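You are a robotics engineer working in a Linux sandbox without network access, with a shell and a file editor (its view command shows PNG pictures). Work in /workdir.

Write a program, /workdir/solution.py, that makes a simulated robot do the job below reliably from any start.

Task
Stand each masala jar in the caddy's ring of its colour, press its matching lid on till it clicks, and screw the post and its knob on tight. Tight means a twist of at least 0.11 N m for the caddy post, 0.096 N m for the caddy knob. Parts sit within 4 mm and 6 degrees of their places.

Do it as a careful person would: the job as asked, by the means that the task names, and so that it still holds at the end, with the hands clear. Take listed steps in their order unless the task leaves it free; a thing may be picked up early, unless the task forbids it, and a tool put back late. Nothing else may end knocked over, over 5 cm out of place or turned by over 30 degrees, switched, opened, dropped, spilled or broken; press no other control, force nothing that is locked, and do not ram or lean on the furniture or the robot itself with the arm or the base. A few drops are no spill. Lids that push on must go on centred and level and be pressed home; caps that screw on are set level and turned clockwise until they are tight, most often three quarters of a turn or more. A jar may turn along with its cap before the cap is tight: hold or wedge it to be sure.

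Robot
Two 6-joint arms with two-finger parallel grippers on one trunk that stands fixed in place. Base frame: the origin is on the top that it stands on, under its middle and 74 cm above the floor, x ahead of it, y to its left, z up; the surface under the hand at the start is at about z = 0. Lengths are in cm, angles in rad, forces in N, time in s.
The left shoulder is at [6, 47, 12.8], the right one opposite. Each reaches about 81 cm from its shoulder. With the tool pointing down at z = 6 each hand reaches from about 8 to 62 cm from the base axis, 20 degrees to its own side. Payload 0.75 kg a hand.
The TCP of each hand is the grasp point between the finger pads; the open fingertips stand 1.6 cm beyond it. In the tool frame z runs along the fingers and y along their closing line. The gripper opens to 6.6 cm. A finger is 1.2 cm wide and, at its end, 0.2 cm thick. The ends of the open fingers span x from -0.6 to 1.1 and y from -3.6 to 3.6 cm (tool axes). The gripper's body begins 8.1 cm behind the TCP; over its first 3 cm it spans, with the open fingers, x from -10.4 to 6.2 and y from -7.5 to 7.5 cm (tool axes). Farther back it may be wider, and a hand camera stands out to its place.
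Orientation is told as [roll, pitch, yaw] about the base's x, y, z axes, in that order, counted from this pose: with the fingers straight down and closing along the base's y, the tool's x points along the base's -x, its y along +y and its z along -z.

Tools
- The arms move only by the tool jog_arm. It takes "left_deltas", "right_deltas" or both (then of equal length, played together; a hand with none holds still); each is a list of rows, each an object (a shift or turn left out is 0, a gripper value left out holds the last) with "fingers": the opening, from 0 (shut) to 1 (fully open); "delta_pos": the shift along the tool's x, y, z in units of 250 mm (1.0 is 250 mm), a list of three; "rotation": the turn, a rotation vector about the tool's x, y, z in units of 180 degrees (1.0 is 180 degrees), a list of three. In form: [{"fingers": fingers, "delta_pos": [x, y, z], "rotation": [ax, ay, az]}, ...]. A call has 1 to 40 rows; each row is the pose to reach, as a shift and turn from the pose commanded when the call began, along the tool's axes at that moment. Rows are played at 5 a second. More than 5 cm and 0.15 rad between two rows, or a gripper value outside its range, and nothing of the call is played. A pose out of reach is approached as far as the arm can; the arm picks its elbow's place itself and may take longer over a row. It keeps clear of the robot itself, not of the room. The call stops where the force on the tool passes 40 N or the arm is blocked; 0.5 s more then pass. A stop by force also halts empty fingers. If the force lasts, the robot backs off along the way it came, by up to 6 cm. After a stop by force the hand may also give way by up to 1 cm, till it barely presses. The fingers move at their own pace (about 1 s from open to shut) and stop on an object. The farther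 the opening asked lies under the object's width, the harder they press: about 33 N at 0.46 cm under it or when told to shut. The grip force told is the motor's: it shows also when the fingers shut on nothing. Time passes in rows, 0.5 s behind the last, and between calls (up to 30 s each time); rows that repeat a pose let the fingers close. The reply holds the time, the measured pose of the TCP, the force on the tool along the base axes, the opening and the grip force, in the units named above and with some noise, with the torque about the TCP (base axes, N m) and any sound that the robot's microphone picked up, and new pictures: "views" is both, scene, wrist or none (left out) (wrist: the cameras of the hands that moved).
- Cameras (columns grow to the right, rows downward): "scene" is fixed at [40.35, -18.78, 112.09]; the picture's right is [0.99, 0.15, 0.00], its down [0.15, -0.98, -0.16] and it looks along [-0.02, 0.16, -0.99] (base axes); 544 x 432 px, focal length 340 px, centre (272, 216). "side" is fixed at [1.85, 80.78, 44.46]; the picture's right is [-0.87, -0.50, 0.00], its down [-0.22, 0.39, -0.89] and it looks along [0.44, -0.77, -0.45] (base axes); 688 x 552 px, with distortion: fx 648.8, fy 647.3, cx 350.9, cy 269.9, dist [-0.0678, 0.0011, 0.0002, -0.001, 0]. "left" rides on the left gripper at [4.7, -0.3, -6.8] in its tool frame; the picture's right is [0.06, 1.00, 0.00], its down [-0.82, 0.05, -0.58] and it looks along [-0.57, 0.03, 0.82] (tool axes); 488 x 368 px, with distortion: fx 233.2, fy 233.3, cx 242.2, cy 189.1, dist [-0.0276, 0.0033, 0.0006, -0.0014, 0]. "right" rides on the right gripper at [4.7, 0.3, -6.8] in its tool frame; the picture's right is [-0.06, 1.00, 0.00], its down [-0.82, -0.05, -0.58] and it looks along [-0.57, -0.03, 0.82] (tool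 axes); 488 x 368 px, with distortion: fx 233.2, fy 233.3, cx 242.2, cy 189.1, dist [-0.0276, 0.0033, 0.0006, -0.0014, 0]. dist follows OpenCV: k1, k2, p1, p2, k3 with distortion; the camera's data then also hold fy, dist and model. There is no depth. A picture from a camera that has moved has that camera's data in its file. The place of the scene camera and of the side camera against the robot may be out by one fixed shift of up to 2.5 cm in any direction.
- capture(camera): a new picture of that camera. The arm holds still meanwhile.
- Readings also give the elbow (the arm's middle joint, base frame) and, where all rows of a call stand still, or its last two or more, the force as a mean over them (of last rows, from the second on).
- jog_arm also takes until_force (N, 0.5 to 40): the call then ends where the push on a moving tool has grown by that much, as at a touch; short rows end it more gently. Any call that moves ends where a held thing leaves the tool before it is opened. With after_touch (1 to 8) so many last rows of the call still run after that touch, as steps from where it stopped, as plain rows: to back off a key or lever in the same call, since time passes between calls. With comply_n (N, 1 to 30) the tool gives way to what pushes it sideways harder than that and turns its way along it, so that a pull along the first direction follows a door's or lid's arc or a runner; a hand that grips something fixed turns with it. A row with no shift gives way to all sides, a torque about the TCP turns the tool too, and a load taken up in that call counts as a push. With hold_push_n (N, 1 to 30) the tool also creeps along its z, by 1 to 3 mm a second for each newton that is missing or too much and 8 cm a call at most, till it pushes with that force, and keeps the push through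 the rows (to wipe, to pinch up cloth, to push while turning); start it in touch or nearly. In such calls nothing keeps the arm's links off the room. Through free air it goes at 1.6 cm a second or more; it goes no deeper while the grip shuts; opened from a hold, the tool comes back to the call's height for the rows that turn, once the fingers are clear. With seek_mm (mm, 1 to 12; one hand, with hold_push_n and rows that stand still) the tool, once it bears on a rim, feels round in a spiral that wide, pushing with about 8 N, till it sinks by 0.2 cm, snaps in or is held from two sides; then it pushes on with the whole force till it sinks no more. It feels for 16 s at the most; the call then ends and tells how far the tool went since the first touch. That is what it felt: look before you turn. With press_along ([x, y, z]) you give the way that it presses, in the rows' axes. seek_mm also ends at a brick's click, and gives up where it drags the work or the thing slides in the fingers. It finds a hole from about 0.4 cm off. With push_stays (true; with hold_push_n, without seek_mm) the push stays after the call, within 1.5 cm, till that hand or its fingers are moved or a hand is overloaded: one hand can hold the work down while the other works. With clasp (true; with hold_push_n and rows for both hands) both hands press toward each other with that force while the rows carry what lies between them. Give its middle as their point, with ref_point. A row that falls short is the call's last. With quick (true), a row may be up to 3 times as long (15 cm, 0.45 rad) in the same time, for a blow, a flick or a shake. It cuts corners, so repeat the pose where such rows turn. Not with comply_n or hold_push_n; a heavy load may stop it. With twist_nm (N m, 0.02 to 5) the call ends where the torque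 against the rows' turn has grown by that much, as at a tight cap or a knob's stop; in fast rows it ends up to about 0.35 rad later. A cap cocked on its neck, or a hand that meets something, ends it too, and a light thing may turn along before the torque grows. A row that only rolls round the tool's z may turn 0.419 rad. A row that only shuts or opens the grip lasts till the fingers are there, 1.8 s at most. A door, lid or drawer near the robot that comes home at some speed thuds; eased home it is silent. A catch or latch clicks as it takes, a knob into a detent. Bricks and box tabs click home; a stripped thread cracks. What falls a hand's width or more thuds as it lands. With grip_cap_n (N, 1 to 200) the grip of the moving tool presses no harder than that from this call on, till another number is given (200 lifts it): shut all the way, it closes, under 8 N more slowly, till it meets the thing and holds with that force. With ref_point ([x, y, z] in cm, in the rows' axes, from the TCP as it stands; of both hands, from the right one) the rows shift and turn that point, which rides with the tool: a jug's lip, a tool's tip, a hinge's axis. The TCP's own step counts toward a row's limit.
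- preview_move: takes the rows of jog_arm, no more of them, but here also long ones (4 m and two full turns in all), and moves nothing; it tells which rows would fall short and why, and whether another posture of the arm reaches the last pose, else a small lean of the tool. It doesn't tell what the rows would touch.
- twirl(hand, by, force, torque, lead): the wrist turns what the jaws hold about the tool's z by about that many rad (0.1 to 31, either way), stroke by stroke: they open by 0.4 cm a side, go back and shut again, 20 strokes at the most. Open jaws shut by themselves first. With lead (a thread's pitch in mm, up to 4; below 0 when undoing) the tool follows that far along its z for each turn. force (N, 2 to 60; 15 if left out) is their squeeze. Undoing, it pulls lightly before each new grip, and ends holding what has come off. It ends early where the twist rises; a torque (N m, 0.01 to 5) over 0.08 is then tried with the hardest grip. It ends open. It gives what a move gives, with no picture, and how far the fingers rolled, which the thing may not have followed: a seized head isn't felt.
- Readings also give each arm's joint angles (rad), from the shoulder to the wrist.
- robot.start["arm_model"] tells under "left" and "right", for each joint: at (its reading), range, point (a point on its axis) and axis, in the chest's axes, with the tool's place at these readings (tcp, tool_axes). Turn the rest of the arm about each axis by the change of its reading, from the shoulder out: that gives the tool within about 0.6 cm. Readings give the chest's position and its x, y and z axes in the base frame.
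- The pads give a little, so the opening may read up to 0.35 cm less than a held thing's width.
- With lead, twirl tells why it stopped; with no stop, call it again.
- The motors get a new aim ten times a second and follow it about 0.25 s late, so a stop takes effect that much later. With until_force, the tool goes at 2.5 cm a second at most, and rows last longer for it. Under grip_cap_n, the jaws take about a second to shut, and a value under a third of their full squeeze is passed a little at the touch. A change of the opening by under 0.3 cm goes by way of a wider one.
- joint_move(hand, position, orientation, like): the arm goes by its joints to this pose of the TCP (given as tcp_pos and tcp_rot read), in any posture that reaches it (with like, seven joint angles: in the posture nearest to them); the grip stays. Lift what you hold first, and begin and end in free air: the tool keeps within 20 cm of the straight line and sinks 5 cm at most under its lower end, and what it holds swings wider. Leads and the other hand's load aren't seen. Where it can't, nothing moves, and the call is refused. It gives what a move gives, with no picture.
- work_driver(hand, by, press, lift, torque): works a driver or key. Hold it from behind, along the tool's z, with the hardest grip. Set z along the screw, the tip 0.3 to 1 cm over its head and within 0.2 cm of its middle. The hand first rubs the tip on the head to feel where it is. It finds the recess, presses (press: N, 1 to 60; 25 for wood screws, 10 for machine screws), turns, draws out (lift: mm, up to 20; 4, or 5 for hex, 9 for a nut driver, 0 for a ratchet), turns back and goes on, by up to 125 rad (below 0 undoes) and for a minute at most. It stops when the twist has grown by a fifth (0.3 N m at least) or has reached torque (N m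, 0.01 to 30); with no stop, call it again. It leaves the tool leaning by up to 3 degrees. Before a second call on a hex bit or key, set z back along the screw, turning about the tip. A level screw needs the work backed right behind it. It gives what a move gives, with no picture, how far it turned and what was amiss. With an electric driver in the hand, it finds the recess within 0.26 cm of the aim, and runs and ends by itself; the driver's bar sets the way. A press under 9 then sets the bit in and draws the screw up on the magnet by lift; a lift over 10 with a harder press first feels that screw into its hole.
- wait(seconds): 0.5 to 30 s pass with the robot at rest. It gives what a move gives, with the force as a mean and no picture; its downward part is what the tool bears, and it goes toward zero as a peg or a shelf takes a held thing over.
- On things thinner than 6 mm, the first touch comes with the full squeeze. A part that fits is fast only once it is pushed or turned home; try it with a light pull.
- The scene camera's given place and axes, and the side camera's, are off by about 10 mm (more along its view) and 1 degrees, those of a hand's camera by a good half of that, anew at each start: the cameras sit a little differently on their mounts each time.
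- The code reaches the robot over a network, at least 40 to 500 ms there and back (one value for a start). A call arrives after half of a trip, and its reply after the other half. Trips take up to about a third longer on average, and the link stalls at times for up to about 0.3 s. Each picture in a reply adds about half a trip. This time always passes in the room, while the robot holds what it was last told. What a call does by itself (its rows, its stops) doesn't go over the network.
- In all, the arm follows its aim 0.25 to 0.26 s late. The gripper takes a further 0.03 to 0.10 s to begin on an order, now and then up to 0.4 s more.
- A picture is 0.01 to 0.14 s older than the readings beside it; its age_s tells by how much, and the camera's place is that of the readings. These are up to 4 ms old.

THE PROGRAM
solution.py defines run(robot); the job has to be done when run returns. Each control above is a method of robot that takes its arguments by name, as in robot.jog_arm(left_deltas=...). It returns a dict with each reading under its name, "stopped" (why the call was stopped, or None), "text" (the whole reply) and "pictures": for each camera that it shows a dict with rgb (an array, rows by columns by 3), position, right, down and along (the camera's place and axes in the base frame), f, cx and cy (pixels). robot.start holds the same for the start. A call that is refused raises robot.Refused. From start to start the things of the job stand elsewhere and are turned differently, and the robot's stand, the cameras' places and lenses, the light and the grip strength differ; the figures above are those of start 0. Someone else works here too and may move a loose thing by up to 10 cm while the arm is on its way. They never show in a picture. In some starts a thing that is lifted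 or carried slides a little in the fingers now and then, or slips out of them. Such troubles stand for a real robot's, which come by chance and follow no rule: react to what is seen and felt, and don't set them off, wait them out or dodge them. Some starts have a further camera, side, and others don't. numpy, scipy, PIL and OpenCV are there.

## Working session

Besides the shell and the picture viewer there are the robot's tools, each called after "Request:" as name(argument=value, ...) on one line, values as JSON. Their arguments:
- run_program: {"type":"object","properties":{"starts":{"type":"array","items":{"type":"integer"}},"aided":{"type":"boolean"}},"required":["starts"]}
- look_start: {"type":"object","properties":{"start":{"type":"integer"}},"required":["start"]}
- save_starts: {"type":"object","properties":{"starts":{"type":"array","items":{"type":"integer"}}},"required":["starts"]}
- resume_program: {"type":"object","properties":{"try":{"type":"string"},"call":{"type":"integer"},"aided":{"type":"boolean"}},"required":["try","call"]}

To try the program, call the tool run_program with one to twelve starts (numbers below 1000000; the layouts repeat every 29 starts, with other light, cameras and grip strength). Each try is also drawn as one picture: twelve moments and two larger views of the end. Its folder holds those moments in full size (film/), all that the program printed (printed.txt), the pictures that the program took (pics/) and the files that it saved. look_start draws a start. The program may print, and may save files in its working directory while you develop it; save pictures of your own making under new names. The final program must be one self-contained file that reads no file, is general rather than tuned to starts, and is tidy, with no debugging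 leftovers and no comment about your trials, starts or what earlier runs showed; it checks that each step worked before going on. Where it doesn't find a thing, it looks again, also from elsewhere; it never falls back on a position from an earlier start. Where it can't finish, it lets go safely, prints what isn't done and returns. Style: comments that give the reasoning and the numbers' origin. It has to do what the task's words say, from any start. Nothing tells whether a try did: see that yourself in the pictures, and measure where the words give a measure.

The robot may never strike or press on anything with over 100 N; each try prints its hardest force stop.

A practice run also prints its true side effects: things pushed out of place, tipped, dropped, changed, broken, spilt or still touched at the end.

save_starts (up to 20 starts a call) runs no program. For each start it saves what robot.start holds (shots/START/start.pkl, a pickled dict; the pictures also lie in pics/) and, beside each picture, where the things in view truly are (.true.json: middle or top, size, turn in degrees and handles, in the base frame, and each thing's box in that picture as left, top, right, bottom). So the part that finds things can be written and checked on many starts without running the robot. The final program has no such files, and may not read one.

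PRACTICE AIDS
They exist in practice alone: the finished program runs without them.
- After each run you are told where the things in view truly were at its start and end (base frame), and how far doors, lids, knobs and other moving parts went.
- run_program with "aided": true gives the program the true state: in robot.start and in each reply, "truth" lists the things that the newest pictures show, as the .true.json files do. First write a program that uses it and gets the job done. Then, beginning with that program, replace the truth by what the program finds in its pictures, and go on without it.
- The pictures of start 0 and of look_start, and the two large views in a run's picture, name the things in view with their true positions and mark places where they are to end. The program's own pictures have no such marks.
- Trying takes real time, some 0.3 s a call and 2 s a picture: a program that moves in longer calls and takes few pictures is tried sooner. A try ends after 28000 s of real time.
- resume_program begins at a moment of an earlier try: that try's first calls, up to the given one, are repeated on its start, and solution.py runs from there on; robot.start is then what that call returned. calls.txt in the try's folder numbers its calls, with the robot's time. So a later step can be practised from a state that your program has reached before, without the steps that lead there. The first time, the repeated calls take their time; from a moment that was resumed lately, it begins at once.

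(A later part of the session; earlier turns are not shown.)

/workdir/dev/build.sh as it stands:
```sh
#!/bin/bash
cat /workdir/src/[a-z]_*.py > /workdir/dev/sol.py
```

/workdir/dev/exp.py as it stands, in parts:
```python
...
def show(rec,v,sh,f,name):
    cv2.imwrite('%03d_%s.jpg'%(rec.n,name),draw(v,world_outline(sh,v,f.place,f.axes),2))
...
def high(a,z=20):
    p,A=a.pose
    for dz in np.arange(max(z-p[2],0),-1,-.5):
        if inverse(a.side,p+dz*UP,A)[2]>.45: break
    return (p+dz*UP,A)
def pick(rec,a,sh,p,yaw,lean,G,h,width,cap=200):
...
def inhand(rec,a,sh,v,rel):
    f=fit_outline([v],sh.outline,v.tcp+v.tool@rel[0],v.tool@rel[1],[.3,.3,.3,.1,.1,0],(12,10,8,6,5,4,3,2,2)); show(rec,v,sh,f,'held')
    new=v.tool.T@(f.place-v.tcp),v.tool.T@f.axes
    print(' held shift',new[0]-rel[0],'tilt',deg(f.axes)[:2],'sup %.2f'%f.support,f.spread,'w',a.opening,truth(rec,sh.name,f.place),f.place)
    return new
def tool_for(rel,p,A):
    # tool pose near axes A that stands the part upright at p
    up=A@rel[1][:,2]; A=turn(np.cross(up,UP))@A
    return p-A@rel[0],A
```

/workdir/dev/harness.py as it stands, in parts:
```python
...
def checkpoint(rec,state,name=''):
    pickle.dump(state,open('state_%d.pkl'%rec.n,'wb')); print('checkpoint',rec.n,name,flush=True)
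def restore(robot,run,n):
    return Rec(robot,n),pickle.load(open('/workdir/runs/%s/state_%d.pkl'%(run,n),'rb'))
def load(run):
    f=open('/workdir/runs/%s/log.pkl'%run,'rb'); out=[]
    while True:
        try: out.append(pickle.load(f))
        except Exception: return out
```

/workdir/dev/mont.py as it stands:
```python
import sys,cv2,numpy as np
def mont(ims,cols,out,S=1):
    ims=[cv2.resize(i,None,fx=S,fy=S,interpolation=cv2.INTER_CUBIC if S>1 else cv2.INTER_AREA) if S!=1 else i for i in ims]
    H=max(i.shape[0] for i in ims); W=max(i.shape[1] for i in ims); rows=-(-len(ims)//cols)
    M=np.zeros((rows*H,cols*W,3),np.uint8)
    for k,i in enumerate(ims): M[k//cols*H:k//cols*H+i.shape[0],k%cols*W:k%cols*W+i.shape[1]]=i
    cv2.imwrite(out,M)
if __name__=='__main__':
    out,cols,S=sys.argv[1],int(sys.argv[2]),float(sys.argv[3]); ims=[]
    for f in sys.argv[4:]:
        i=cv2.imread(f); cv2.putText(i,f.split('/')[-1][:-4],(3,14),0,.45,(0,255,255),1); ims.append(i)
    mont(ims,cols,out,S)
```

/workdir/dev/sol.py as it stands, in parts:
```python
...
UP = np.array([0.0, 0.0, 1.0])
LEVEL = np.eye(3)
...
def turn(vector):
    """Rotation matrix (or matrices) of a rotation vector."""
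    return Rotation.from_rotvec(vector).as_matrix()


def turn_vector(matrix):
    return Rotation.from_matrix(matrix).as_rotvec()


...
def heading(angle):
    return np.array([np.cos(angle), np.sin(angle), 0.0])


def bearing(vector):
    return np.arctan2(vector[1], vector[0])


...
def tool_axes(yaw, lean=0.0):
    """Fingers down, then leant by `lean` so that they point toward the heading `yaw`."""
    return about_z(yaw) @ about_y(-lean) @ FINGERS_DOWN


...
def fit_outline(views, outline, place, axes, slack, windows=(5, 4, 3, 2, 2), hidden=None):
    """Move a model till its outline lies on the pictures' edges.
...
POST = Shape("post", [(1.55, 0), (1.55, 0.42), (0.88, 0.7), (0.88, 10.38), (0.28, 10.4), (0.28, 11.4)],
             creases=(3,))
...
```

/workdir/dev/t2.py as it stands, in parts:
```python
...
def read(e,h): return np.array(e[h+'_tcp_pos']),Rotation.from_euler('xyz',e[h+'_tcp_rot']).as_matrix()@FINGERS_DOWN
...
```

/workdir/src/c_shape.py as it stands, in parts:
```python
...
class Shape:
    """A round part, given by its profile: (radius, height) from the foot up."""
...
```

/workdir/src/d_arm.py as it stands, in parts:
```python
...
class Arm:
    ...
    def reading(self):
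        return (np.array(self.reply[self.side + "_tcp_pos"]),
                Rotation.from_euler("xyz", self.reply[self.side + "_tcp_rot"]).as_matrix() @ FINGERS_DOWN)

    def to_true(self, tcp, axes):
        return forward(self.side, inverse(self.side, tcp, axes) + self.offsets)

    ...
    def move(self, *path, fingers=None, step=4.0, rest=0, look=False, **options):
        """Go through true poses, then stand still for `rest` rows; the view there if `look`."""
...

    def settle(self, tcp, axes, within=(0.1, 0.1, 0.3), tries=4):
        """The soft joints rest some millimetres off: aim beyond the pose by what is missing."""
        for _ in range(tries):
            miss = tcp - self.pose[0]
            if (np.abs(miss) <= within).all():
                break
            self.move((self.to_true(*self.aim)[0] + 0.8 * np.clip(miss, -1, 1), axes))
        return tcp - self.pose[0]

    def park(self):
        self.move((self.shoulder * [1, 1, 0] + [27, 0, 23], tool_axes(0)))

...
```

Request:
resume_program(try="006_start0", call=31, aided=true)

```text
start 0: the program ran to its end; ended at 157 s after 36 calls; force stops 0; side effects: none; picture: runs/008_start0/film.png
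truly, at the start (base frame, cm): spice caddy middle [38.1, 3.8, 1.5], turned -89.0 degrees; masala jar middle [37.1, -17.5, 3.6], turned -90.0 degrees; masala jar middle [46.9, 33.1, 3.6], turned -50.0 degrees; masala jar middle [17.2, 32.2, 3.2], turned -63.0 degrees; masala jar middle [63.5, -38.9, 3.2], turned 54.0 degrees; masala jar middle [65.6, 31.8, 3.2], turned -177.0 degrees; masala jar middle [48.5, -49.0, 3.2], turned 138.0 degrees; masala jar middle [28.9, 37.7, 3.6], turned -28.0 degrees; masala jar middle [44.9, -25.5, 3.6], turned 73.0 degrees; masala jar lid middle [17.0, 21.0, 1.5], turned 1.0 degrees; masala jar lid middle [32.1, -36.3, 1.9], turned 77.0 degrees; masala jar lid middle [19.7, -45.5, 1.5], turned 85.0 degrees; masala jar lid middle [49.0, 45.1, 1.9], turned 18.0 degrees; masala jar lid middle [17.6, -27.6, 1.5], turned -98.0 degrees; masala jar lid middle [40.4, 45.7, 1.9], turned 92.0 degrees; masala jar lid middle [36.1, -25.6, 1.9], turned -10.0 degrees
truly, at the end (base frame, cm): spice caddy middle [38.1, 3.8, 1.5], turned -89.0 degrees; masala jar middle [37.1, -17.5, 3.6], turned -90.0 degrees; masala jar middle [44.6, -2.4, 4.4], turned -86.0 degrees; masala jar middle [17.2, 32.2, 3.2], turned -63.0 degrees; masala jar middle [63.5, -38.9, 3.2], turned 54.0 degrees; masala jar middle [65.6, 31.8, 3.2], turned -177.0 degrees; masala jar middle [48.5, -49.0, 3.2], turned 138.0 degrees; masala jar middle [28.9, 37.7, 3.6], turned -28.0 degrees; masala jar middle [44.9, -25.5, 3.6], turned 73.0 degrees; masala jar lid middle [17.0, 21.0, 1.5], turned 1.0 degrees; masala jar lid middle [44.6, -2.4, 8.6], turned 107.0 degrees; masala jar lid middle [19.7, -45.5, 1.5], turned 85.0 degrees; masala jar lid middle [49.0, 45.1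, 1.9], turned 18.0 degrees; masala jar lid middle [17.6, -27.6, 1.5], turned -98.0 degrees; masala jar lid middle [40.4, 45.7, 1.9], turned 92.0 degrees; masala jar lid middle [36.1, -25.6, 1.9], turned -10.0 degrees
found [46.145 33.717  0.522] sup 0.93 [0.01  0.005 0.012]
 above [-0.12   0.054 -0.384]
 down [-0.185  0.112 -0.461] [ 0.012  0.098 -0.06 ]
 closed [-0.029  0.1   -0.028] 5.43 32.5
 held shift [-0.133 -0.137  0.141] tilt [-0.026  2.108] sup 0.80 [0.011 0.011 0.008 0.004 0.005 0.   ] w 5.43 ([46.5, 33.1, 5.6], 1, [2.3, 8.9], -50.0) [45.745 33.627  2.407]
 held shift [ 0.006  0.031 -0.005] tilt [ 0.89  -0.344] sup 0.78 [0.01  0.012 0.008 0.005 0.004 0.   ] w 5.43 ([44.6, -1.9, 7.2], 1, [3.9, 10.4], -83.0) [44.375 -1.326  4.003]
caddy [-0.014 -0.115  0.042] 1.0 76
 over [ 0.013 -0.069 -0.018]
checkpoint 39 
 foot [ 0.055 -0.087  2.328] stopped in row 8 (left hand): the force on the tool changed by as much as was asked; the commanded pose now lies on the row's line, as far along as the tool got [-3.7, 3.8, -2.3]
placed [-0.059  0.057  1.333] [ 0.411  0.289 -0.   ] 0.9318181818181818 ([44.7, -2.5, 4.4], 0, [1.2, 7.6], -84.0) ([38.1, 3.8, 1.5], 0, [0.0, 3.0], -89.0)
placed R [ 0.012 -0.069  1.219] 0.6792452830188679
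checkpoint 45 
found [ 32.405 -37.159   0.271] sup 0.93 [0.007 0.005 0.013]
 above [ 0.028 -0.037  0.072]
 down [ 0.037 -0.043 -0.248] [-0.084 -0.108  0.056]
 closed [-0.053 -0.035  0.107] 1.38 33.7
 held shift [-0.01   0.043  0.002] tilt [0.033 0.07 ] sup 0.87 [0.007 0.004 0.01  0.004 0.005 0.   ] w 1.38 ([31.4, -35.8, 4.3], 1, [2.7, 5.8], 76.0) [ 31.678 -36.633   2.704]
 held shift [ 0.024  0.005 -0.049] tilt [0.899 1.09 ] sup 0.85 [0.006 0.006 0.011 0.005 0.005 0.   ] w 1.38 ([44.4, -2.2, 10.4], 1, [8.9, 12.0], 104.0) [45.412 -3.343  8.947]
 over [-0.071 -0.012  0.063]
checkpoint 58 
 lid [ 0.077 -0.052  6.192] stopped in row 6 (right hand): the force on the tool changed by as much as was asked; the commanded pose now lies on the row's line, as far along as the tool got [-2.1, -2.2, -1.1]
 press 6 [0.359 0.256 5.962] [3.2, 3.1, 9.1] 
 press 12 [0.409 0.326 5.935] [2.0, 1.5, 12.5] 
 press 18 [0.386 0.396 5.913] [-2.3, -2.6, 19.5] 
 press 24 [0.535 0.632 5.948] [-2.6, -3.9, 25.6] 
lid on [-0.067  0.044  5.894] [ 0.684 -0.995  0.   ] 0.86 ([44.6, -2.4, 8.6], 0, [7.1, 10.0], 107.0) ([44.6, -2.4, 4.4], 0, [1.2, 7.6], -86.0) ([38.1, 3.8, 1.5], 0, [0.0, 3.0], -89.0)
checkpoint 67
```

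```bash
cd /workdir; cut -c1-420 runs/008_start0/replies.txt | sed 's/jog_arm //; s/_deltas//' | tail -38; python3 dev/mont.py tmp/a.png 3 0.62 runs/008_start0/0*.jpg
```

```text
31 t=87.9  start {} | [32.61, -45.3, 22.76] [0.085, 0.037, -0.1] F[1.4, -0.7, -2.2] T[0.07, -0.09, 0.0] w6.6 g0.0 | 
32 t=90.7 pick {'left': 10, 'views': 'wrist'} | [46.7, 33.1, 11.92] [-0.028, -0.496, -0.337] F[0.6, -0.7, 1.5] T[0.09, 0.12, -0.01] w6.62 g0.0 | 
33 t=92.0 pick {'left': 1} | [46.69, 33.19, 9.86] [-0.026, -0.496, -0.331] F[0.4, 0.6, 2.7] T[-0.01, 0.1, 0.02] w6.62 g0.2 | 
34 t=93.4 pick {'left': 3} | [46.77, 33.17, 7.42] [-0.021, -0.494, -0.33] F[1.4, -0.5, 1.8] T[0.07, 0.11, -0.07] w6.62 g0.1 | 
35 t=94.4 pick {'left': 1} | [46.58, 33.2, 7.02] [-0.023, -0.496, -0.332] F[0.4, -0.5, 2.3] T[0.07, 0.13, 0.01] w6.62 g0.1 | 
36 t=96.1 pick {'left': 1, 'grip_cap_n': 200} | [46.62, 33.2, 6.99] [-0.021, -0.499, -0.334] F[1.6, 0.0, 4.6] T[0.11, 0.22, -0.02] w5.43 g32.5 | 
37 t=97.9 pick {'left': 5, 'views': 'wrist'} | [46.25, 33.16, 8.94] [-0.024, -0.468, -0.328] F[0.6, -0.1, -3.2] T[-0.02, -0.09, 0.02] w5.43 g32.5 | 
38 t=102.1 place {'left': 16, 'views': 'wrist'} | [44.14, -2.0, 10.46] [-0.011, -0.492, -0.927] F[-4.3, 6.4, -0.6] T[0.14, 0.05, -0.01] w5.43 g32.9 | 
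39 t=103.2 place {'left': 1} | [44.24, -2.41, 9.9] [-0.025, -0.492, -0.918] F[-5.4, 5.6, -0.9] T[-0.05, -0.11, -0.01] w5.43 g32.6 | 
40 t=105.6 place {'left': 16, 'until_force': 6} | [44.32, -2.59, 8.81] [-0.026, -0.492, -0.918] F[-3.7, 3.8, -2.3] T[-0.07, -0.08, -0.03] w5.43 g32.7 | stopped in row 8 (left hand): the force on the tool changed by as much as was asked; the commanded pose now lies on the row's line, as far along as the tool got
41 t=106.8 place {'left': 1} | [44.22, -2.57, 8.8] [-0.031, -0.488, -0.914] F[-3.7, 4.0, -1.5] T[-0.08, -0.11, 0.0] w6.63 g0.1 | 
42 t=108.8 place {'left': 6, 'views': 'wrist'} | [44.1, -2.52, 13.39] [-0.033, -0.466, -0.916] F[1.3, -0.9, -2.8] T[-0.14, -0.04, 0.01] w6.63 g0.1 | 
43 t=110.2 place {'left': 2} | [43.93, -2.47, 20.86] [-0.035, -0.473, -0.922] F[-6.0, 8.4, -3.6] T[-0.08, -0.04, 0.01] w6.63 g0.1 | 
44 t=113.7 place {'left': 13} | [33.37, 46.14, 23.17] [-0.051, -0.038, -0.037] F[3.5, 0.6, 0.9] T[0.0, -0.11, 0.05] w6.63 g0.1 | 
45 t=117.1 place {'right': 13, 'views': 'wrist'} | [42.99, -3.88, 13.1] [0.112, -0.278, 0.695] F[1.0, 1.3, 0.5] T[-0.13, 0.12, 0.0] w6.6 g0.1 | 
46 t=121.3 pick {'right': 16, 'views': 'wrist'} | [31.98, -35.92, 8.04] [0.108, -0.279, 0.187] F[0.0, -0.2, 2.2] T[-0.11, 0.12, 0.01] w6.6 g0.0 | 
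47 t=123.0 pick {'right': 1} | [32.04, -35.98, 5.8] [0.105, -0.282, 0.178] F[1.5, -0.2, 1.5] T[0.03, 0.14, -0.03] w3.16 g0.1 | 
48 t=123.9 pick {'right': 1} | [32.09, -36.23, 5.69] [0.101, -0.284, 0.182] F[0.3, -0.7, 2.3] T[-0.06, 0.08, 0.02] w3.16 g0.1 | 
49 t=124.9 pick {'right': 1} | [32.1, -36.29, 5.68] [0.101, -0.284, 0.182] F[1.8, 0.2, 1.3] T[-0.04, -0.05, 0.04] w3.16 g0.1 | 
50 t=125.9 pick {'right': 1} | [32.09, -36.4, 5.66] [0.101, -0.281, 0.181] F[1.9, 1.1, -0.3] T[-0.02, -0.17, -0.02] w3.16 g0.1 | 
51 t=127.3 pick {'right': 3} | [32.14, -36.46, 3.96] [0.103, -0.285, 0.183] F[0.4, -0.1, 2.3] T[-0.11, 0.11, 0.09] w3.16 g0.0 | 
52 t=128.3 pick {'right': 1} | [32.27, -36.41, 3.65] [0.103, -0.286, 0.182] F[0.3, 1.2, 2.7] T[-0.07, 0.14, 0.03] w3.16 g0.1 | 
53 t=129.7 pick {'right': 1, 'grip_cap_n': 200} | [32.24, -36.48, 3.6] [0.101, -0.283, 0.185] F[-1.0, -0.7, 2.0] T[-0.02, -0.06, 0.0] w1.38 g33.7 | 
54 t=131.5 pick {'right': 5, 'views': 'wrist'} | [31.46, -35.86, 6.06] [0.098, -0.258, 0.182] F[1.4, 0.2, -4.3] T[0.07, -0.06, -0.05] w1.38 g32.8 | 
55 t=135.4 lid {'right': 15, 'views': 'wrist'} | [44.41, -2.62, 12.3] [0.122, -0.262, 0.696] F[-0.6, -0.3, 1.1] T[-0.12, 0.03, -0.01] w1.38 g33.6 | 
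56 t=136.6 lid {'right': 1} | [44.53, -2.66, 11.56] [0.117, -0.269, 0.695] F[1.2, 1.9, 1.2] T[-0.04, 0.13, -0.02] w1.38 g33.0 | 
57 t=137.6 lid {'right': 1} | [44.53, -2.67, 11.53] [0.117, -0.269, 0.696] F[0.2, 0.2, 0.8] T[-0.03, 0.13, -0.02] w1.38 g33.3 | 
58 t=138.6 lid {'right': 1} | [44.75, -2.84, 11.47] [0.115, -0.269, 0.696] F[1.6, 2.6, 1.9] T[-0.12, 0.11, 0.01] w1.38 g32.9 | 
59 t=140.6 lid {'right': 11, 'until_force': 5} | [44.8, -2.93, 10.72] [0.111, -0.271, 0.698] F[-2.1, -2.2, -1.1] T[0.12, -0.05, -0.04] w1.38 g33.3 | stopped in row 6 (right hand): the force on the tool changed by as much as was asked; the commanded pose now lies on the row's line, as far along as the tool got
60 t=142.8 lid {'right': 7, 'hold_push_n': 6, 'press_along': [0.2904597389347754, -0.00013540391943865927, 0.9568872042846643]} | [45.05, -2.67, 10.48] [0.111, -0.291, 0.696] F[3.2, 3.1, 9.1] T[-0.02, 0.07, 0.01] w1.38 g32.7 | heard: snap
61 t=145.0 lid {'right': 7, 'hold_push_n': 12, 'press_along': [0.2904597389347754, -0.00013540391943865927, 0.9568872042846643]} | [45.09, -2.62, 10.45] [0.112, -0.299, 0.696] F[2.0, 1.5, 12.5] T[-0.12, 0.1, -0.02] w1.38 g33.1 | 
62 t=147.2 lid {'right': 7, 'hold_push_n': 18, 'press_along': [0.2904597389347754, -0.00013540391943865927, 0.9568872042846643]} | [45.05, -2.59, 10.42] [0.113, -0.314, 0.693] F[-2.3, -2.6, 19.5] T[-0.28, 0.16, -0.02] w1.38 g32.5 | 
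63 t=149.4 lid {'right': 7, 'hold_push_n': 24, 'press_along': [0.2904597389347754, -0.00013540391943865927, 0.9568872042846643]} | [45.18, -2.4, 10.45] [0.117, -0.33, 0.69] F[-2.6, -3.9, 25.6] T[-0.36, 0.24, -0.01] w1.38 g32.9 | 
64 t=150.6 lid {'right': 1} | [44.73, -2.06, 10.39] [0.117, -0.33, 0.695] F[-2.9, -2.6, 23.0] T[-0.42, -0.09, -0.07] w3.16 g0.0 | 
65 t=152.3 lid {'right': 5, 'views': 'wrist'} | [44.04, -2.33, 12.06] [0.093, -0.215, 0.719] F[-6.6, -6.7, -2.5] T[0.11, -0.04, -0.03] w6.57 g0.1 | 
66 t=153.6 lid {'right': 1} | [43.53, -2.44, 15.82] [0.084, -0.155, 0.74] F[-4.6, -4.0, -1.2] T[0.0, -0.03, -0.02] w6.57 g0.0 | 
67 t=156.8 lid {'right': 12} | [33.15, -45.31, 22.02] [0.031, 0.056, -0.101] F[4.4, -0.4, 1.0] T[0.08, -0.12, 0.03] w6.57 g0.1 | 
```

View /workdir/tmp/a.png

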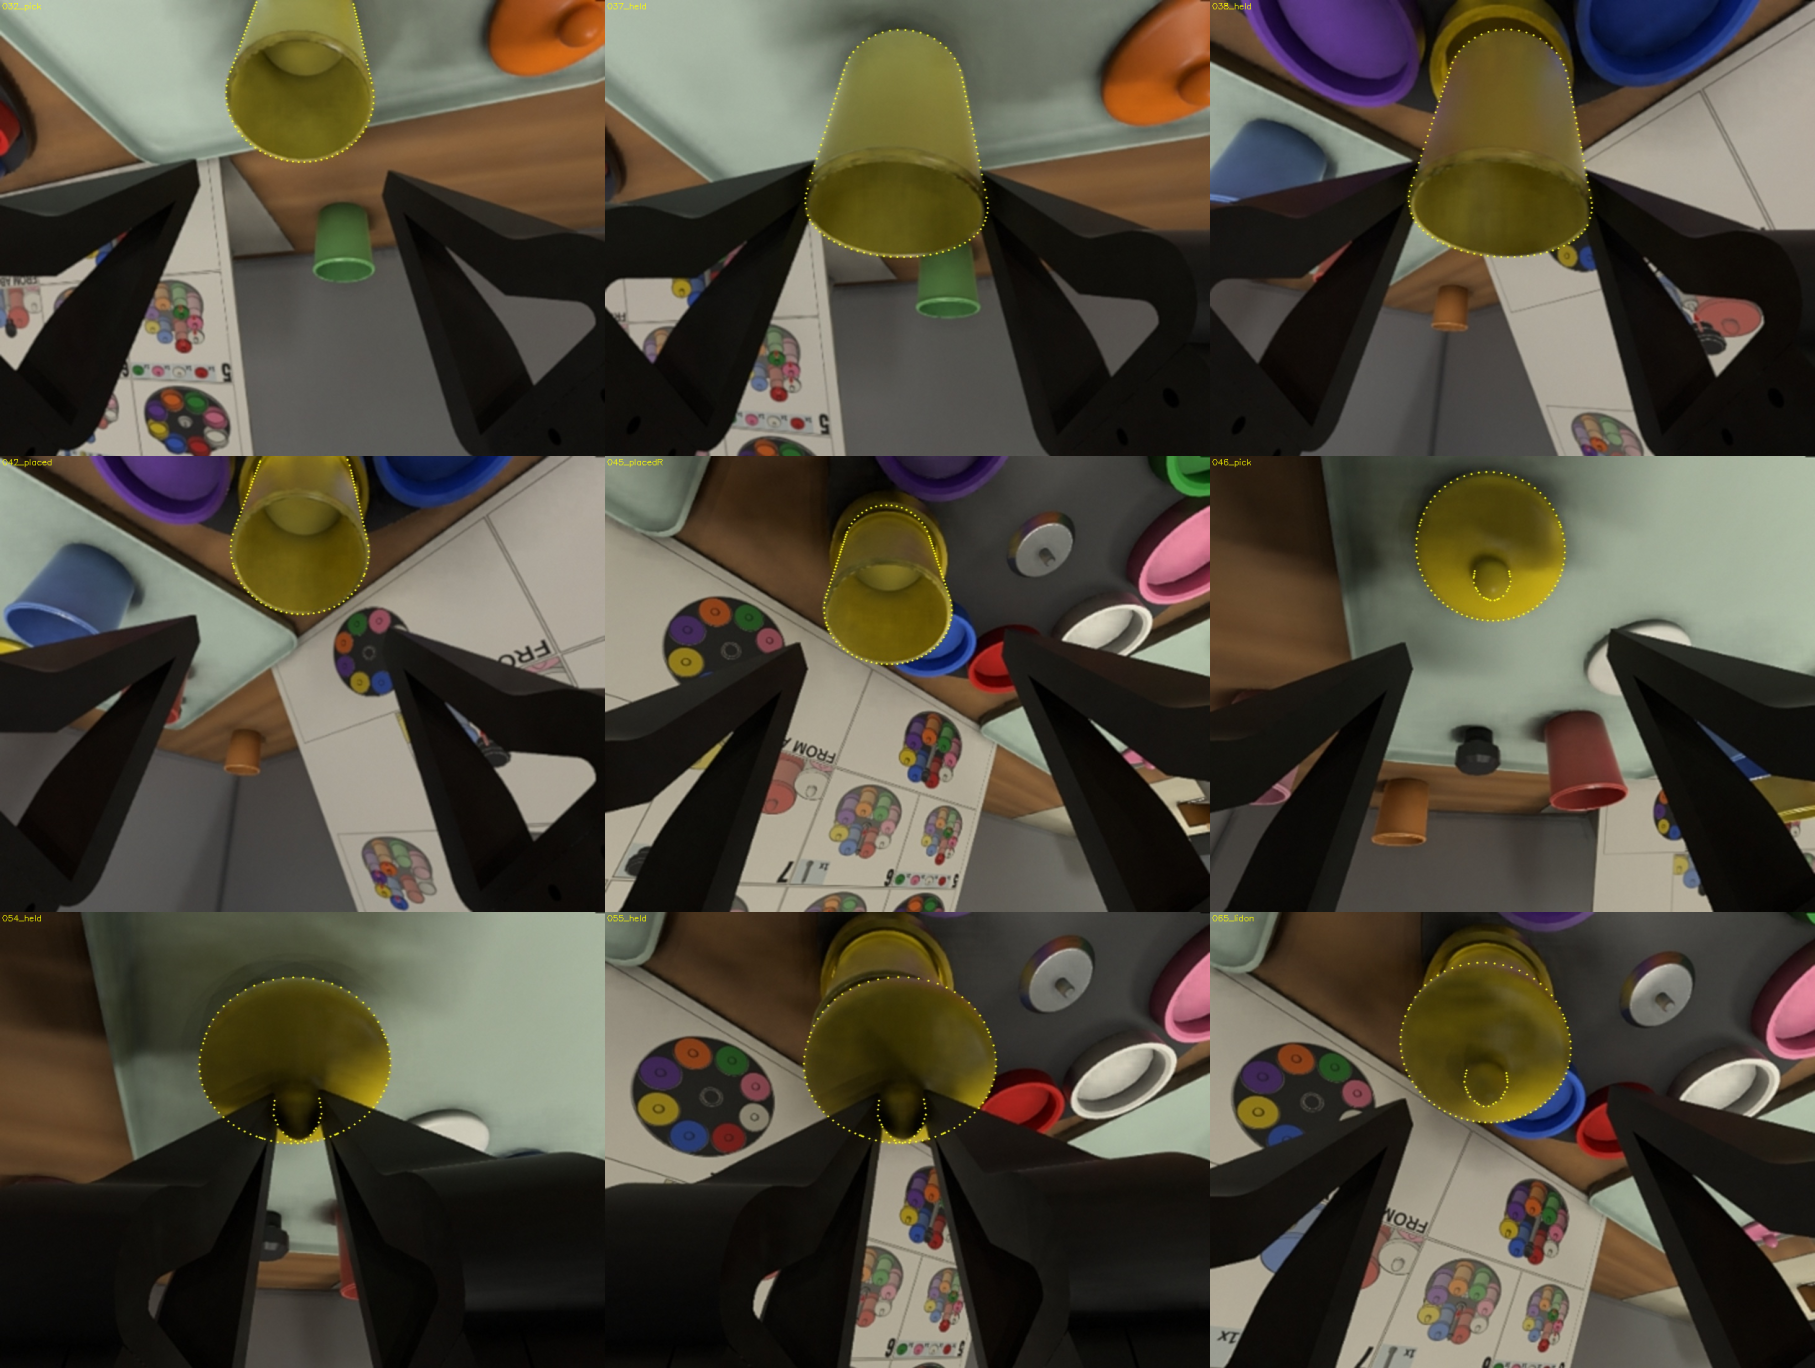

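```bash
cd /workdir; head -3 runs/008_start0/calls.txt; tail -2 runs/008_start0/calls.txt; python3 - <<'E'
import re
s=open('src/d_arm.py').read()
a=s.index('    def settle('); b=s.index('    def park(')
s=s[:a]+'''    def shift(self, by, swing=np.zeros(3), **options):
        """Move the commanded pose by a shift and a turn, both in the base axes."""
        tcp, axes = self.to_true(*self.aim)
        return self.move((tcp + by, turn(swing) @ axes), **options)

    def settle(self, tcp, axes, within=(0.1, 0.1, 0.3), tries=4, point=np.zeros(3)):
        """The soft joints rest some millimetres off: aim beyond the pose by what is missing.

        What counts is where `point` of the tool frame gets to; its miss is returned.
        """
        for attempt in range(tries + 1):
            now, now_axes = self.pose
            miss, swing = tcp + axes @ point - now - now_axes @ point, turn_vector(axes @ now_axes.T)
            crooked = np.linalg.norm(swing) > 0.02
            if attempt == tries or (np.abs(miss) <= within).all() and not crooked:
                return miss
            self.shift(0.85 * np.clip(tcp - now if crooked else miss, -2, 2), swing * crooked)

'''+s[b:]
open('src/d_arm.py','w').write(s)
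E
dev/build.sh
cat > solution.py <<'E'
import sys; sys.path.insert(0,'/workdir/dev')
from exp import *
HUB=Shape('hub',[(1.95,1.0),(1.62,1.73)],creases=(1,))
def run(robot):
    rec,arms=restore(robot,'008_start0',67); L,R=arms['left'],arms['right']; L.robot=R.robot=rec; R.aim=R.reading()
    G=np.array([0,0,1.2]); a=L; c=a.caddy[0]; y=bearing(c-a.shoulder); u=heading(y)
    rel=pick(rec,a,POST,[35.45,37.39,.43],-.3,0,G,8.8,3.6); rec.tag='post'
    A=tool_axes(y,0); P=lambda p: tool_for(rel,p,A)
    v=a.move(high(a,22),P(c-10*u+11.5*UP),P(c-3.5*u+11*UP),P(c-3.5*u+4.5*UP),look=True); rel=inhand(rec,a,POST,v,rel)
    f=fit_outline([v],HUB.outline,c,LEVEL,[.3,.3,.1,0,0,0]); show(rec,v,HUB,f,'hub'); print('hub',f.place-c,f.support); c=f.place
    v=a.move(P(c+3.6*UP),step=1.5,look=True); rel=inhand(rec,a,POST,v,rel)
    print('over',a.settle(*P(c+3.3*UP),(.05,.05,.2),6,rel[0]))
    checkpoint(rec,(arms,rel,c))
    def foot(): p,B=a.pose; return p+B@rel[0]-c
    for i in range(5):
        a.shift(-.4*UP,step=.3); print(' foot',foot(),a.reply['left_force'],a.reply['left_ft_torque'])
    v=a.move(look=True); rel=inhand(rec,a,POST,v,rel); print(' foot',foot())
    checkpoint(rec,(arms,rel,c))
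    for i in range(6):
        a.reply=r=rec.twirl(hand='left',by=6.28,force=15,torque=.16,lead=1.0); print(r['text'][:300].split('\nt:')[0],[l for l in r['text'].split('\n') if not l.startswith(('left_','right_','chest','t:'))],r['t'],foot(),r['left_width'])
        a.aim=a.reading(); v=a.move(look=True); inhand(rec,a,POST,v,rel)
        checkpoint(rec,(arms,rel,c))
        if r['stopped']: break
E
```

```text
1 3.2 s jog_arm
2 5.8 s jog_arm
3 8.9 s jog_arm
66 153.6 s jog_arm
67 156.8 s jog_arm
```

Request:
resume_program(try="008_start0", call=67, aided=true)

```text
start 0: the program ran to its end; ended at 212 s after 20 calls; force stops 0; side effects: sc post is still touched; picture: runs/009_start0/film.png
truly, at the start (base frame, cm): spice caddy middle [38.1, 3.8, 1.5], turned -89.0 degrees; masala jar middle [37.1, -17.5, 3.6], turned -90.0 degrees; masala jar middle [46.9, 33.1, 3.6], turned -50.0 degrees; masala jar middle [17.2, 32.2, 3.2], turned -63.0 degrees; masala jar middle [63.5, -38.9, 3.2], turned 54.0 degrees; masala jar middle [65.6, 31.8, 3.2], turned -177.0 degrees; masala jar middle [48.5, -49.0, 3.2], turned 138.0 degrees; masala jar middle [28.9, 37.7, 3.6], turned -28.0 degrees; masala jar middle [44.9, -25.5, 3.6], turned 73.0 degrees; masala jar lid middle [17.0, 21.0, 1.5], turned 1.0 degrees; masala jar lid middle [32.1, -36.3, 1.9], turned 77.0 degrees; masala jar lid middle [19.7, -45.5, 1.5], turned 85.0 degrees; masala jar lid middle [49.0, 45.1, 1.9], turned 18.0 degrees; masala jar lid middle [17.6, -27.6, 1.5], turned -98.0 degrees; masala jar lid middle [40.4, 45.7, 1.9], turned 92.0 degrees; masala jar lid middle [36.1, -25.6, 1.9], turned -10.0 degrees
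truly, at the end (base frame, cm): spice caddy middle [38.1, 3.8, 1.5], turned -89.0 degrees; masala jar middle [37.1, -17.5, 3.6], turned -90.0 degrees; masala jar middle [44.7, -2.5, 4.4], turned -83.0 degrees; masala jar middle [17.2, 32.2, 3.2], turned -63.0 degrees; masala jar middle [63.5, -38.9, 3.2], turned 54.0 degrees; masala jar middle [65.6, 31.8, 3.2], turned -177.0 degrees; masala jar middle [48.5, -49.0, 3.2], turned 138.0 degrees; masala jar middle [28.9, 37.7, 3.6], turned -28.0 degrees; masala jar middle [44.9, -25.5, 3.6], turned 73.0 degrees; masala jar lid middle [17.0, 21.0, 1.5], turned 1.0 degrees; masala jar lid middle [44.7, -2.5, 8.6], turned 105.0 degrees; masala jar lid middle [19.7, -45.5, 1.5], turned 85.0 degrees; masala jar lid middle [49.0, 45.1, 1.9], turned 18.0 degrees; masala jar lid middle [17.6, -27.6, 1.5], turned -98.0 degrees; masala jar lid middle [40.4, 45.7, 1.9], turned 92.0 degrees; masala jar lid middle [36.1, -25.6, 1.9], turned -10.0 degrees
found [35.476 37.394  0.704] sup 0.74 [0.017 0.006 0.06 ]
 above [0.117 0.023 0.225]
 down [-0.253  0.021 -0.164] [-0.05  -0.046  0.114]
 closed [-0.069 -0.005  0.136] 1.66 33.2
 held shift [ 0.029 -0.002  0.083] tilt [0.14  0.847] sup 0.72 [0.015 0.009 0.048 0.001 0.003 0.   ] w 1.66 None [34.376 37.14   3.003]
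 held shift [ 0.048 -0.024  0.013] tilt [0.109 0.321] sup 0.73 [0.009 0.013 0.05  0.002 0.002 0.   ] w 1.66 None [35.031  6.948  5.034]
hub [-0.031 -0.04   0.007] 0.35714285714285715
 held shift [-0.018  0.005 -0.013] tilt [-0.635 -0.123] sup 0.70 [0.009 0.014 0.043 0.002 0.002 0.   ] w 1.66 None [37.052  4.097  3.98 ]
over [ 0.044  0.042 -0.184]
checkpoint 79 
 foot [ 0.111 -0.263  3.238] [1.3, -1.1, 5.2] [0.18, 0.06, 0.0]
 foot [ 0.259 -0.374  3.233] [3.9, -5.3, 11.0] [0.26, 0.05, 0.0]
 foot [ 0.4   -0.554  3.215] [4.1, -5.5, 13.5] [0.26, 0.06, 0.04]
 foot [ 0.471 -0.672  3.199] [4.1, -5.2, 15.4] [0.19, 0.06, 0.01]
 foot [ 0.603 -0.812  3.176] [2.3, -5.2, 17.3] [0.23, 0.07, 0.02]
 held shift [ 0.947 -0.077  0.309] tilt [1.834 4.368] sup 0.60 [0.01  0.013 0.044 0.002 0.002 0.   ] w 1.66 None [37.734  4.261  2.799]
 foot [-0.023 -0.124  2.811]
checkpoint 85 
t: 210.5
left_tcp_pos: [37.47, 3.56, 11.91]
left_tcp_rot: [0.042, 0.024, 2.299]
left_force: [-3.8, 5.5, -3.7]
left_ft_torque: [-0.15, -0.02, -0.02]
left_width: 1.7
left_grip_force: 12.1
left_joint angles: [0.929, 0.66, 0.0, 0.946, 0.04, 1.508, -3.06]
left_elbow: [20.02, 28.88, 32.96]
right_tcp_pos:  ['fingers rolled: 2.67', 'strokes: 5', 'stopped: the arm has no room for the strokes'] 210.5 [ 0.395 -0.613  1.686] 1.7
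 held shift [-0.163 -0.188  0.103] tilt [-6.523  3.22 ] sup 0.48 [0.012 0.012 0.046 0.002 0.002 0.   ] w 1.64 None [38.185  4.02   1.572]
checkpoint 87
```

```bash
cd /workdir; cut -c1-330 runs/009_start0/replies.txt | sed 's/jog_arm //; s/_deltas//' | tail -12; python3 dev/mont.py tmp/a.png 3 0.62 runs/009_start0/0*.jpg; python3 - <<'E'
import sys; sys.path.insert(0,'dev')
from harness import *
log=load('009_start0'); print(log[-2]['text']); print(log[-2].keys())
E
```

```text
76 t=170.7 post {'left': 16, 'views': 'wrist'} | [35.17, 5.77, 15.0] [-0.051, -0.038, -0.962] F[1.1, -2.1, 1.3] T[0.12, 0.06, -0.02] w1.66 g33.3 | 
77 t=172.6 post {'left': 5, 'views': 'wrist'} | [37.14, 3.01, 13.92] [-0.053, -0.044, -0.965] F[-5.9, 6.3, -2.7] T[-0.05, -0.12, -0.01] w1.66 g32.9 | 
78 t=173.8 post {'left': 1} | [37.77, 3.33, 13.44] [-0.052, -0.04, -0.96] F[-3.9, 4.3, -1.1] T[0.1, 0.04, -0.01] w1.66 g33.4 | 
79 t=174.8 post {'left': 1} | [37.81, 3.25, 13.41] [-0.052, -0.044, -0.962] F[-2.7, 3.9, -1.0] T[0.16, 0.04, -0.02] w1.66 g33.2 | 
80 t=176.0 post {'left': 2} | [37.93, 3.1, 13.17] [-0.053, -0.052, -0.962] F[1.3, -1.1, 5.2] T[0.18, 0.06, 0.0] w1.66 g33.3 | 
81 t=177.2 post {'left': 2} | [38.03, 3.04, 13.17] [-0.052, -0.059, -0.96] F[3.9, -5.3, 11.0] T[0.26, 0.05, 0.0] w1.66 g33.4 | 
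82 t=178.4 post {'left': 2} | [38.11, 2.95, 13.16] [-0.052, -0.07, -0.96] F[4.1, -5.5, 13.5] T[0.26, 0.06, 0.04] w1.66 g32.9 | 
83 t=179.6 post {'left': 2} | [38.14, 2.91, 13.15] [-0.053, -0.079, -0.96] F[4.1, -5.2, 15.4] T[0.19, 0.06, 0.01] w1.66 g33.2 | 
84 t=180.7 post {'left': 2} | [38.22, 2.83, 13.13] [-0.052, -0.087, -0.96] F[2.3, -5.2, 17.3] T[0.23, 0.07, 0.02] w1.66 g33.0 | 
85 t=182.1 post {'left': 3, 'views': 'wrist'} | [38.23, 2.83, 13.12] [-0.053, -0.087, -0.962] F[3.3, -4.7, 16.9] T[0.24, 0.06, 0.01] w1.66 g32.4 | 
86 t=210.5 post twirl {'hand': 'left', 'by': 6.28, 'force': 15, 'torque': 0.16, 'lead': 1.0} | [37.47, 3.56, 11.91] [0.042, 0.024, 2.299] F[-3.8, 5.5, -3.7] T[-0.15, -0.02, -0.02] w1.7 g12.1 | fingers rolled: 2.67 / strokes: 5 / stopped: the arm has no room for the strokes
87 t=211.9 post {'left': 3, 'views': 'wrist'} | [37.48, 3.56, 11.91] [0.042, 0.024, 2.299] F[-1.4, 1.6, -0.3] T[0.09, -0.03, 0.02] w1.64 g32.7 | 
t: 210.5
left_tcp_pos: [37.47, 3.56, 11.91]
left_tcp_rot: [0.042, 0.024, 2.299]
left_force: [-3.8, 5.5, -3.7]
left_ft_torque: [-0.15, -0.02, -0.02]
left_width: 1.7
left_grip_force: 12.1
left_joint angles: [0.929, 0.66, 0.0, 0.946, 0.04, 1.508, -3.06]
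left_elbow: [20.02, 28.88, 32.96]
right_tcp_pos: [32.93, -45.43, 22.14]
right_tcp_rot: [0.033, 0.06, -0.101]
right_force: [0.4, -0.1, 0.0]
right_ft_torque: [0.0, 0.01, 0.01]
right_width: 6.56
right_grip_force: 0.1
right_joint angles: [0.028, -0.258, 0.0, 1.871, 0.04, 1.585, 0.129]
right_elbow: [4.14, -46.97, 43.38]
chest position: [-0.0, 0.01, 12.8]
chest axes: [[1.0, 0.0, 0.0], [0.0, 1.0, 0.0], [0.0, 0.0, 1.0]]
fingers rolled: 2.67
strokes: 5
stopped: the arm has no room for the strokes
dict_keys(['stopped', 'text', 't', 'left_tcp_pos', 'left_tcp_rot', 'left_force', 'left_ft_torque', 'left_width', 'left_grip_force', 'left_joint angles', 'left_elbow', 'right_tcp_pos', 'right_tcp_rot', 'right_force', 'right_ft_torque', 'right_width', 'right_grip_force', 'right_joint angles', 'right_elbow', 'chest position', 'chest axes', 'fingers rolled', 'strokes', 'truth', 'pictures', 'call', 'kw', 'tag', 'n'])
```

View /workdir/tmp/a.png

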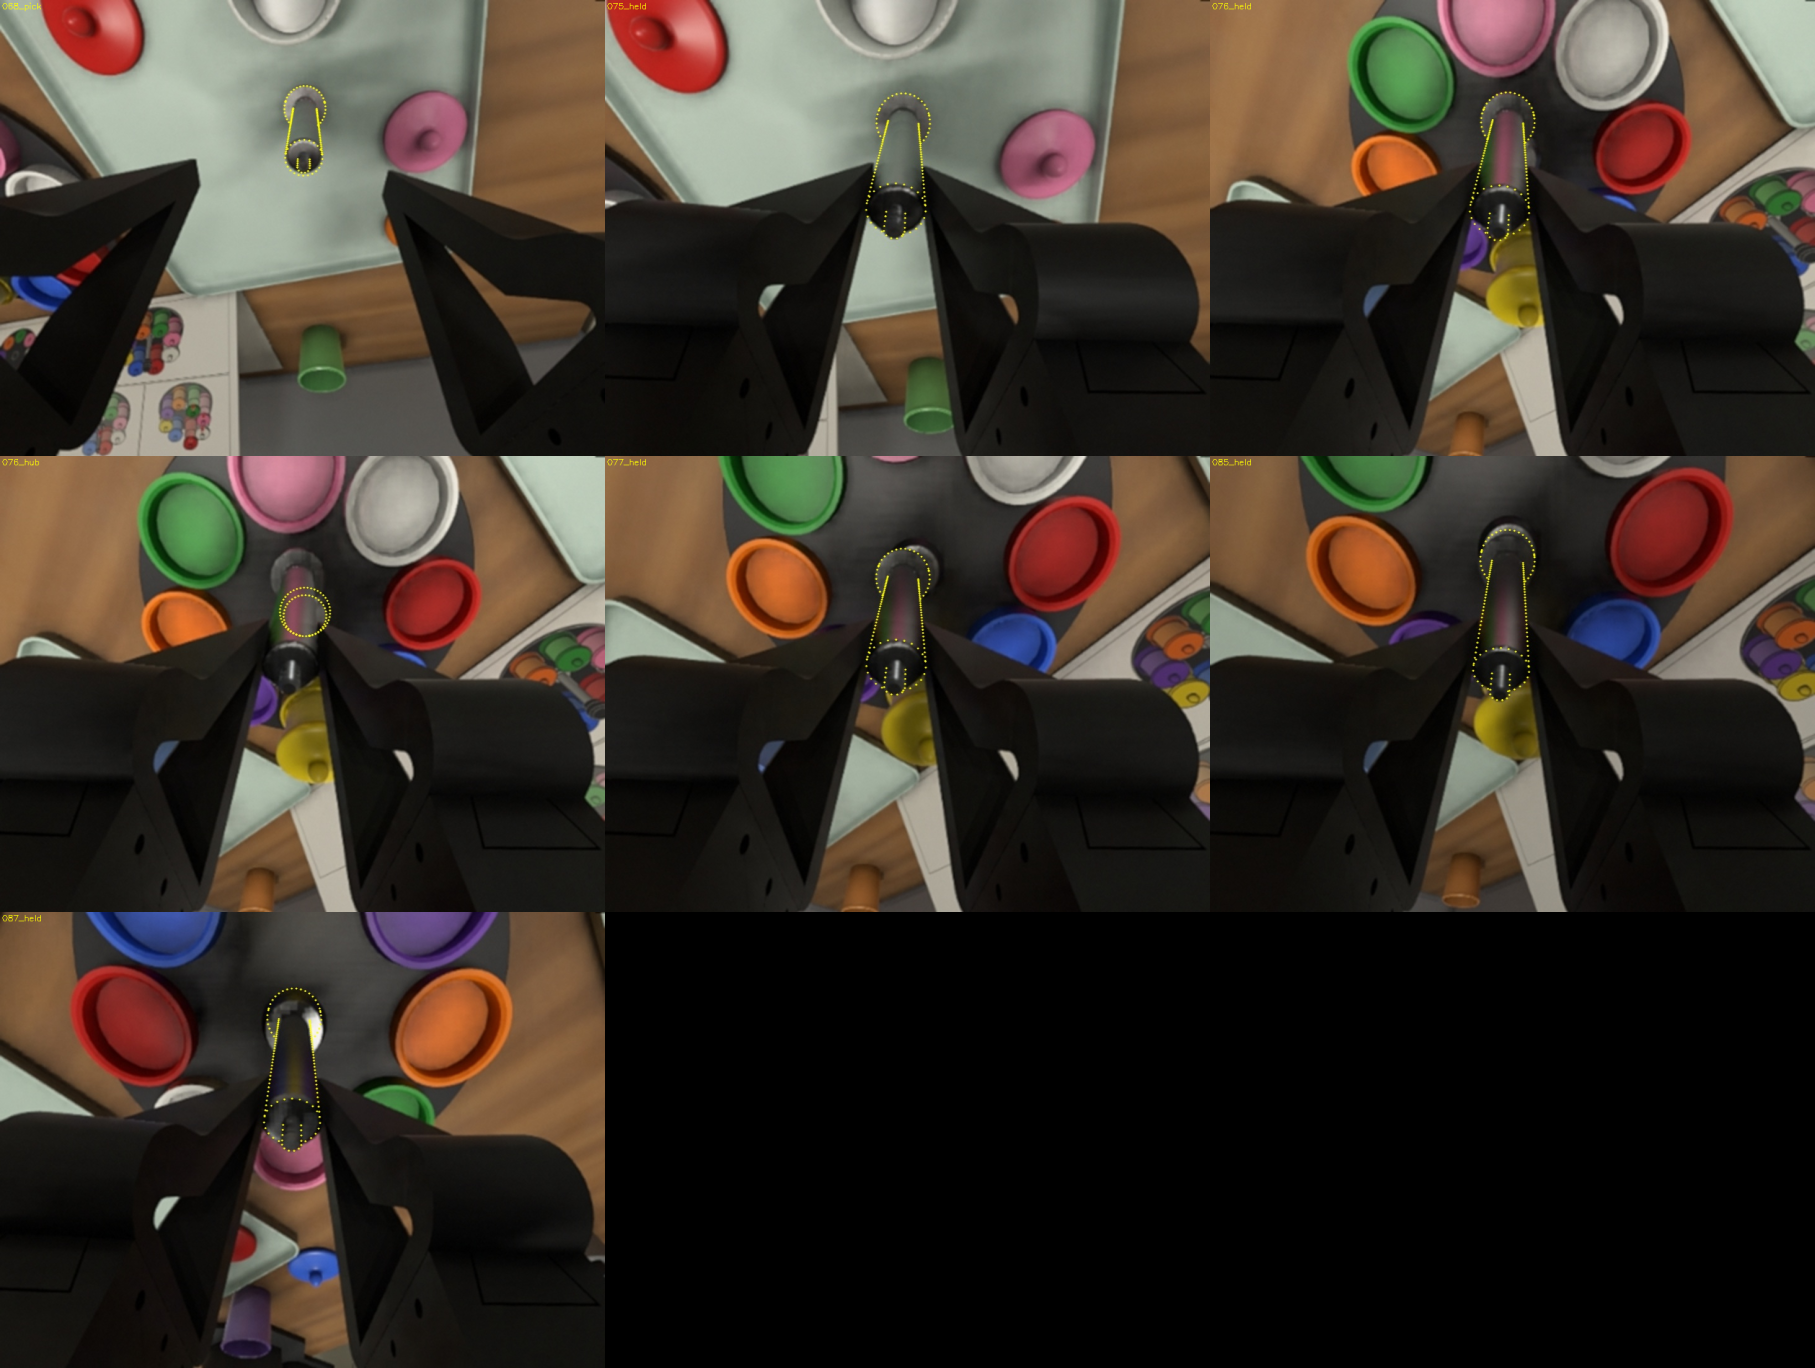

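```bash
cd /workdir; ls runs/009_start0/pics runs/009_start0/film | tr '\n' ' '; python3 - <<'E'
import sys; sys.path.insert(0,'dev')
from harness import *
from mont import *
log=load('009_start0'); ims=[]
for e in log:
    if e['n'] in (77,85,87):
        i=e['pictures']['left']['rgb'][20:210,170:310,::-1]; ims.append((255*(i/255)**.55).astype(np.uint8))
mont(ims,3,'tmp/a.png',4.5)
E
```

```text
runs/009_start0/film: 00_86s.png 01_92s.png 02_105s.png 03_113s.png 04_120s.png 05_127s.png 06_141s.png 07_149s.png 08_158s.png 09_167s.png 10_211s.png 11_212s.png  runs/009_start0/pics: 092_left.json 092_left.png 100_left.json 100_left.png 102_left.json 102_left.png 103_left.json 103_left.png 112_left.json 112_left.png 115_left.json 115_left.png 
```

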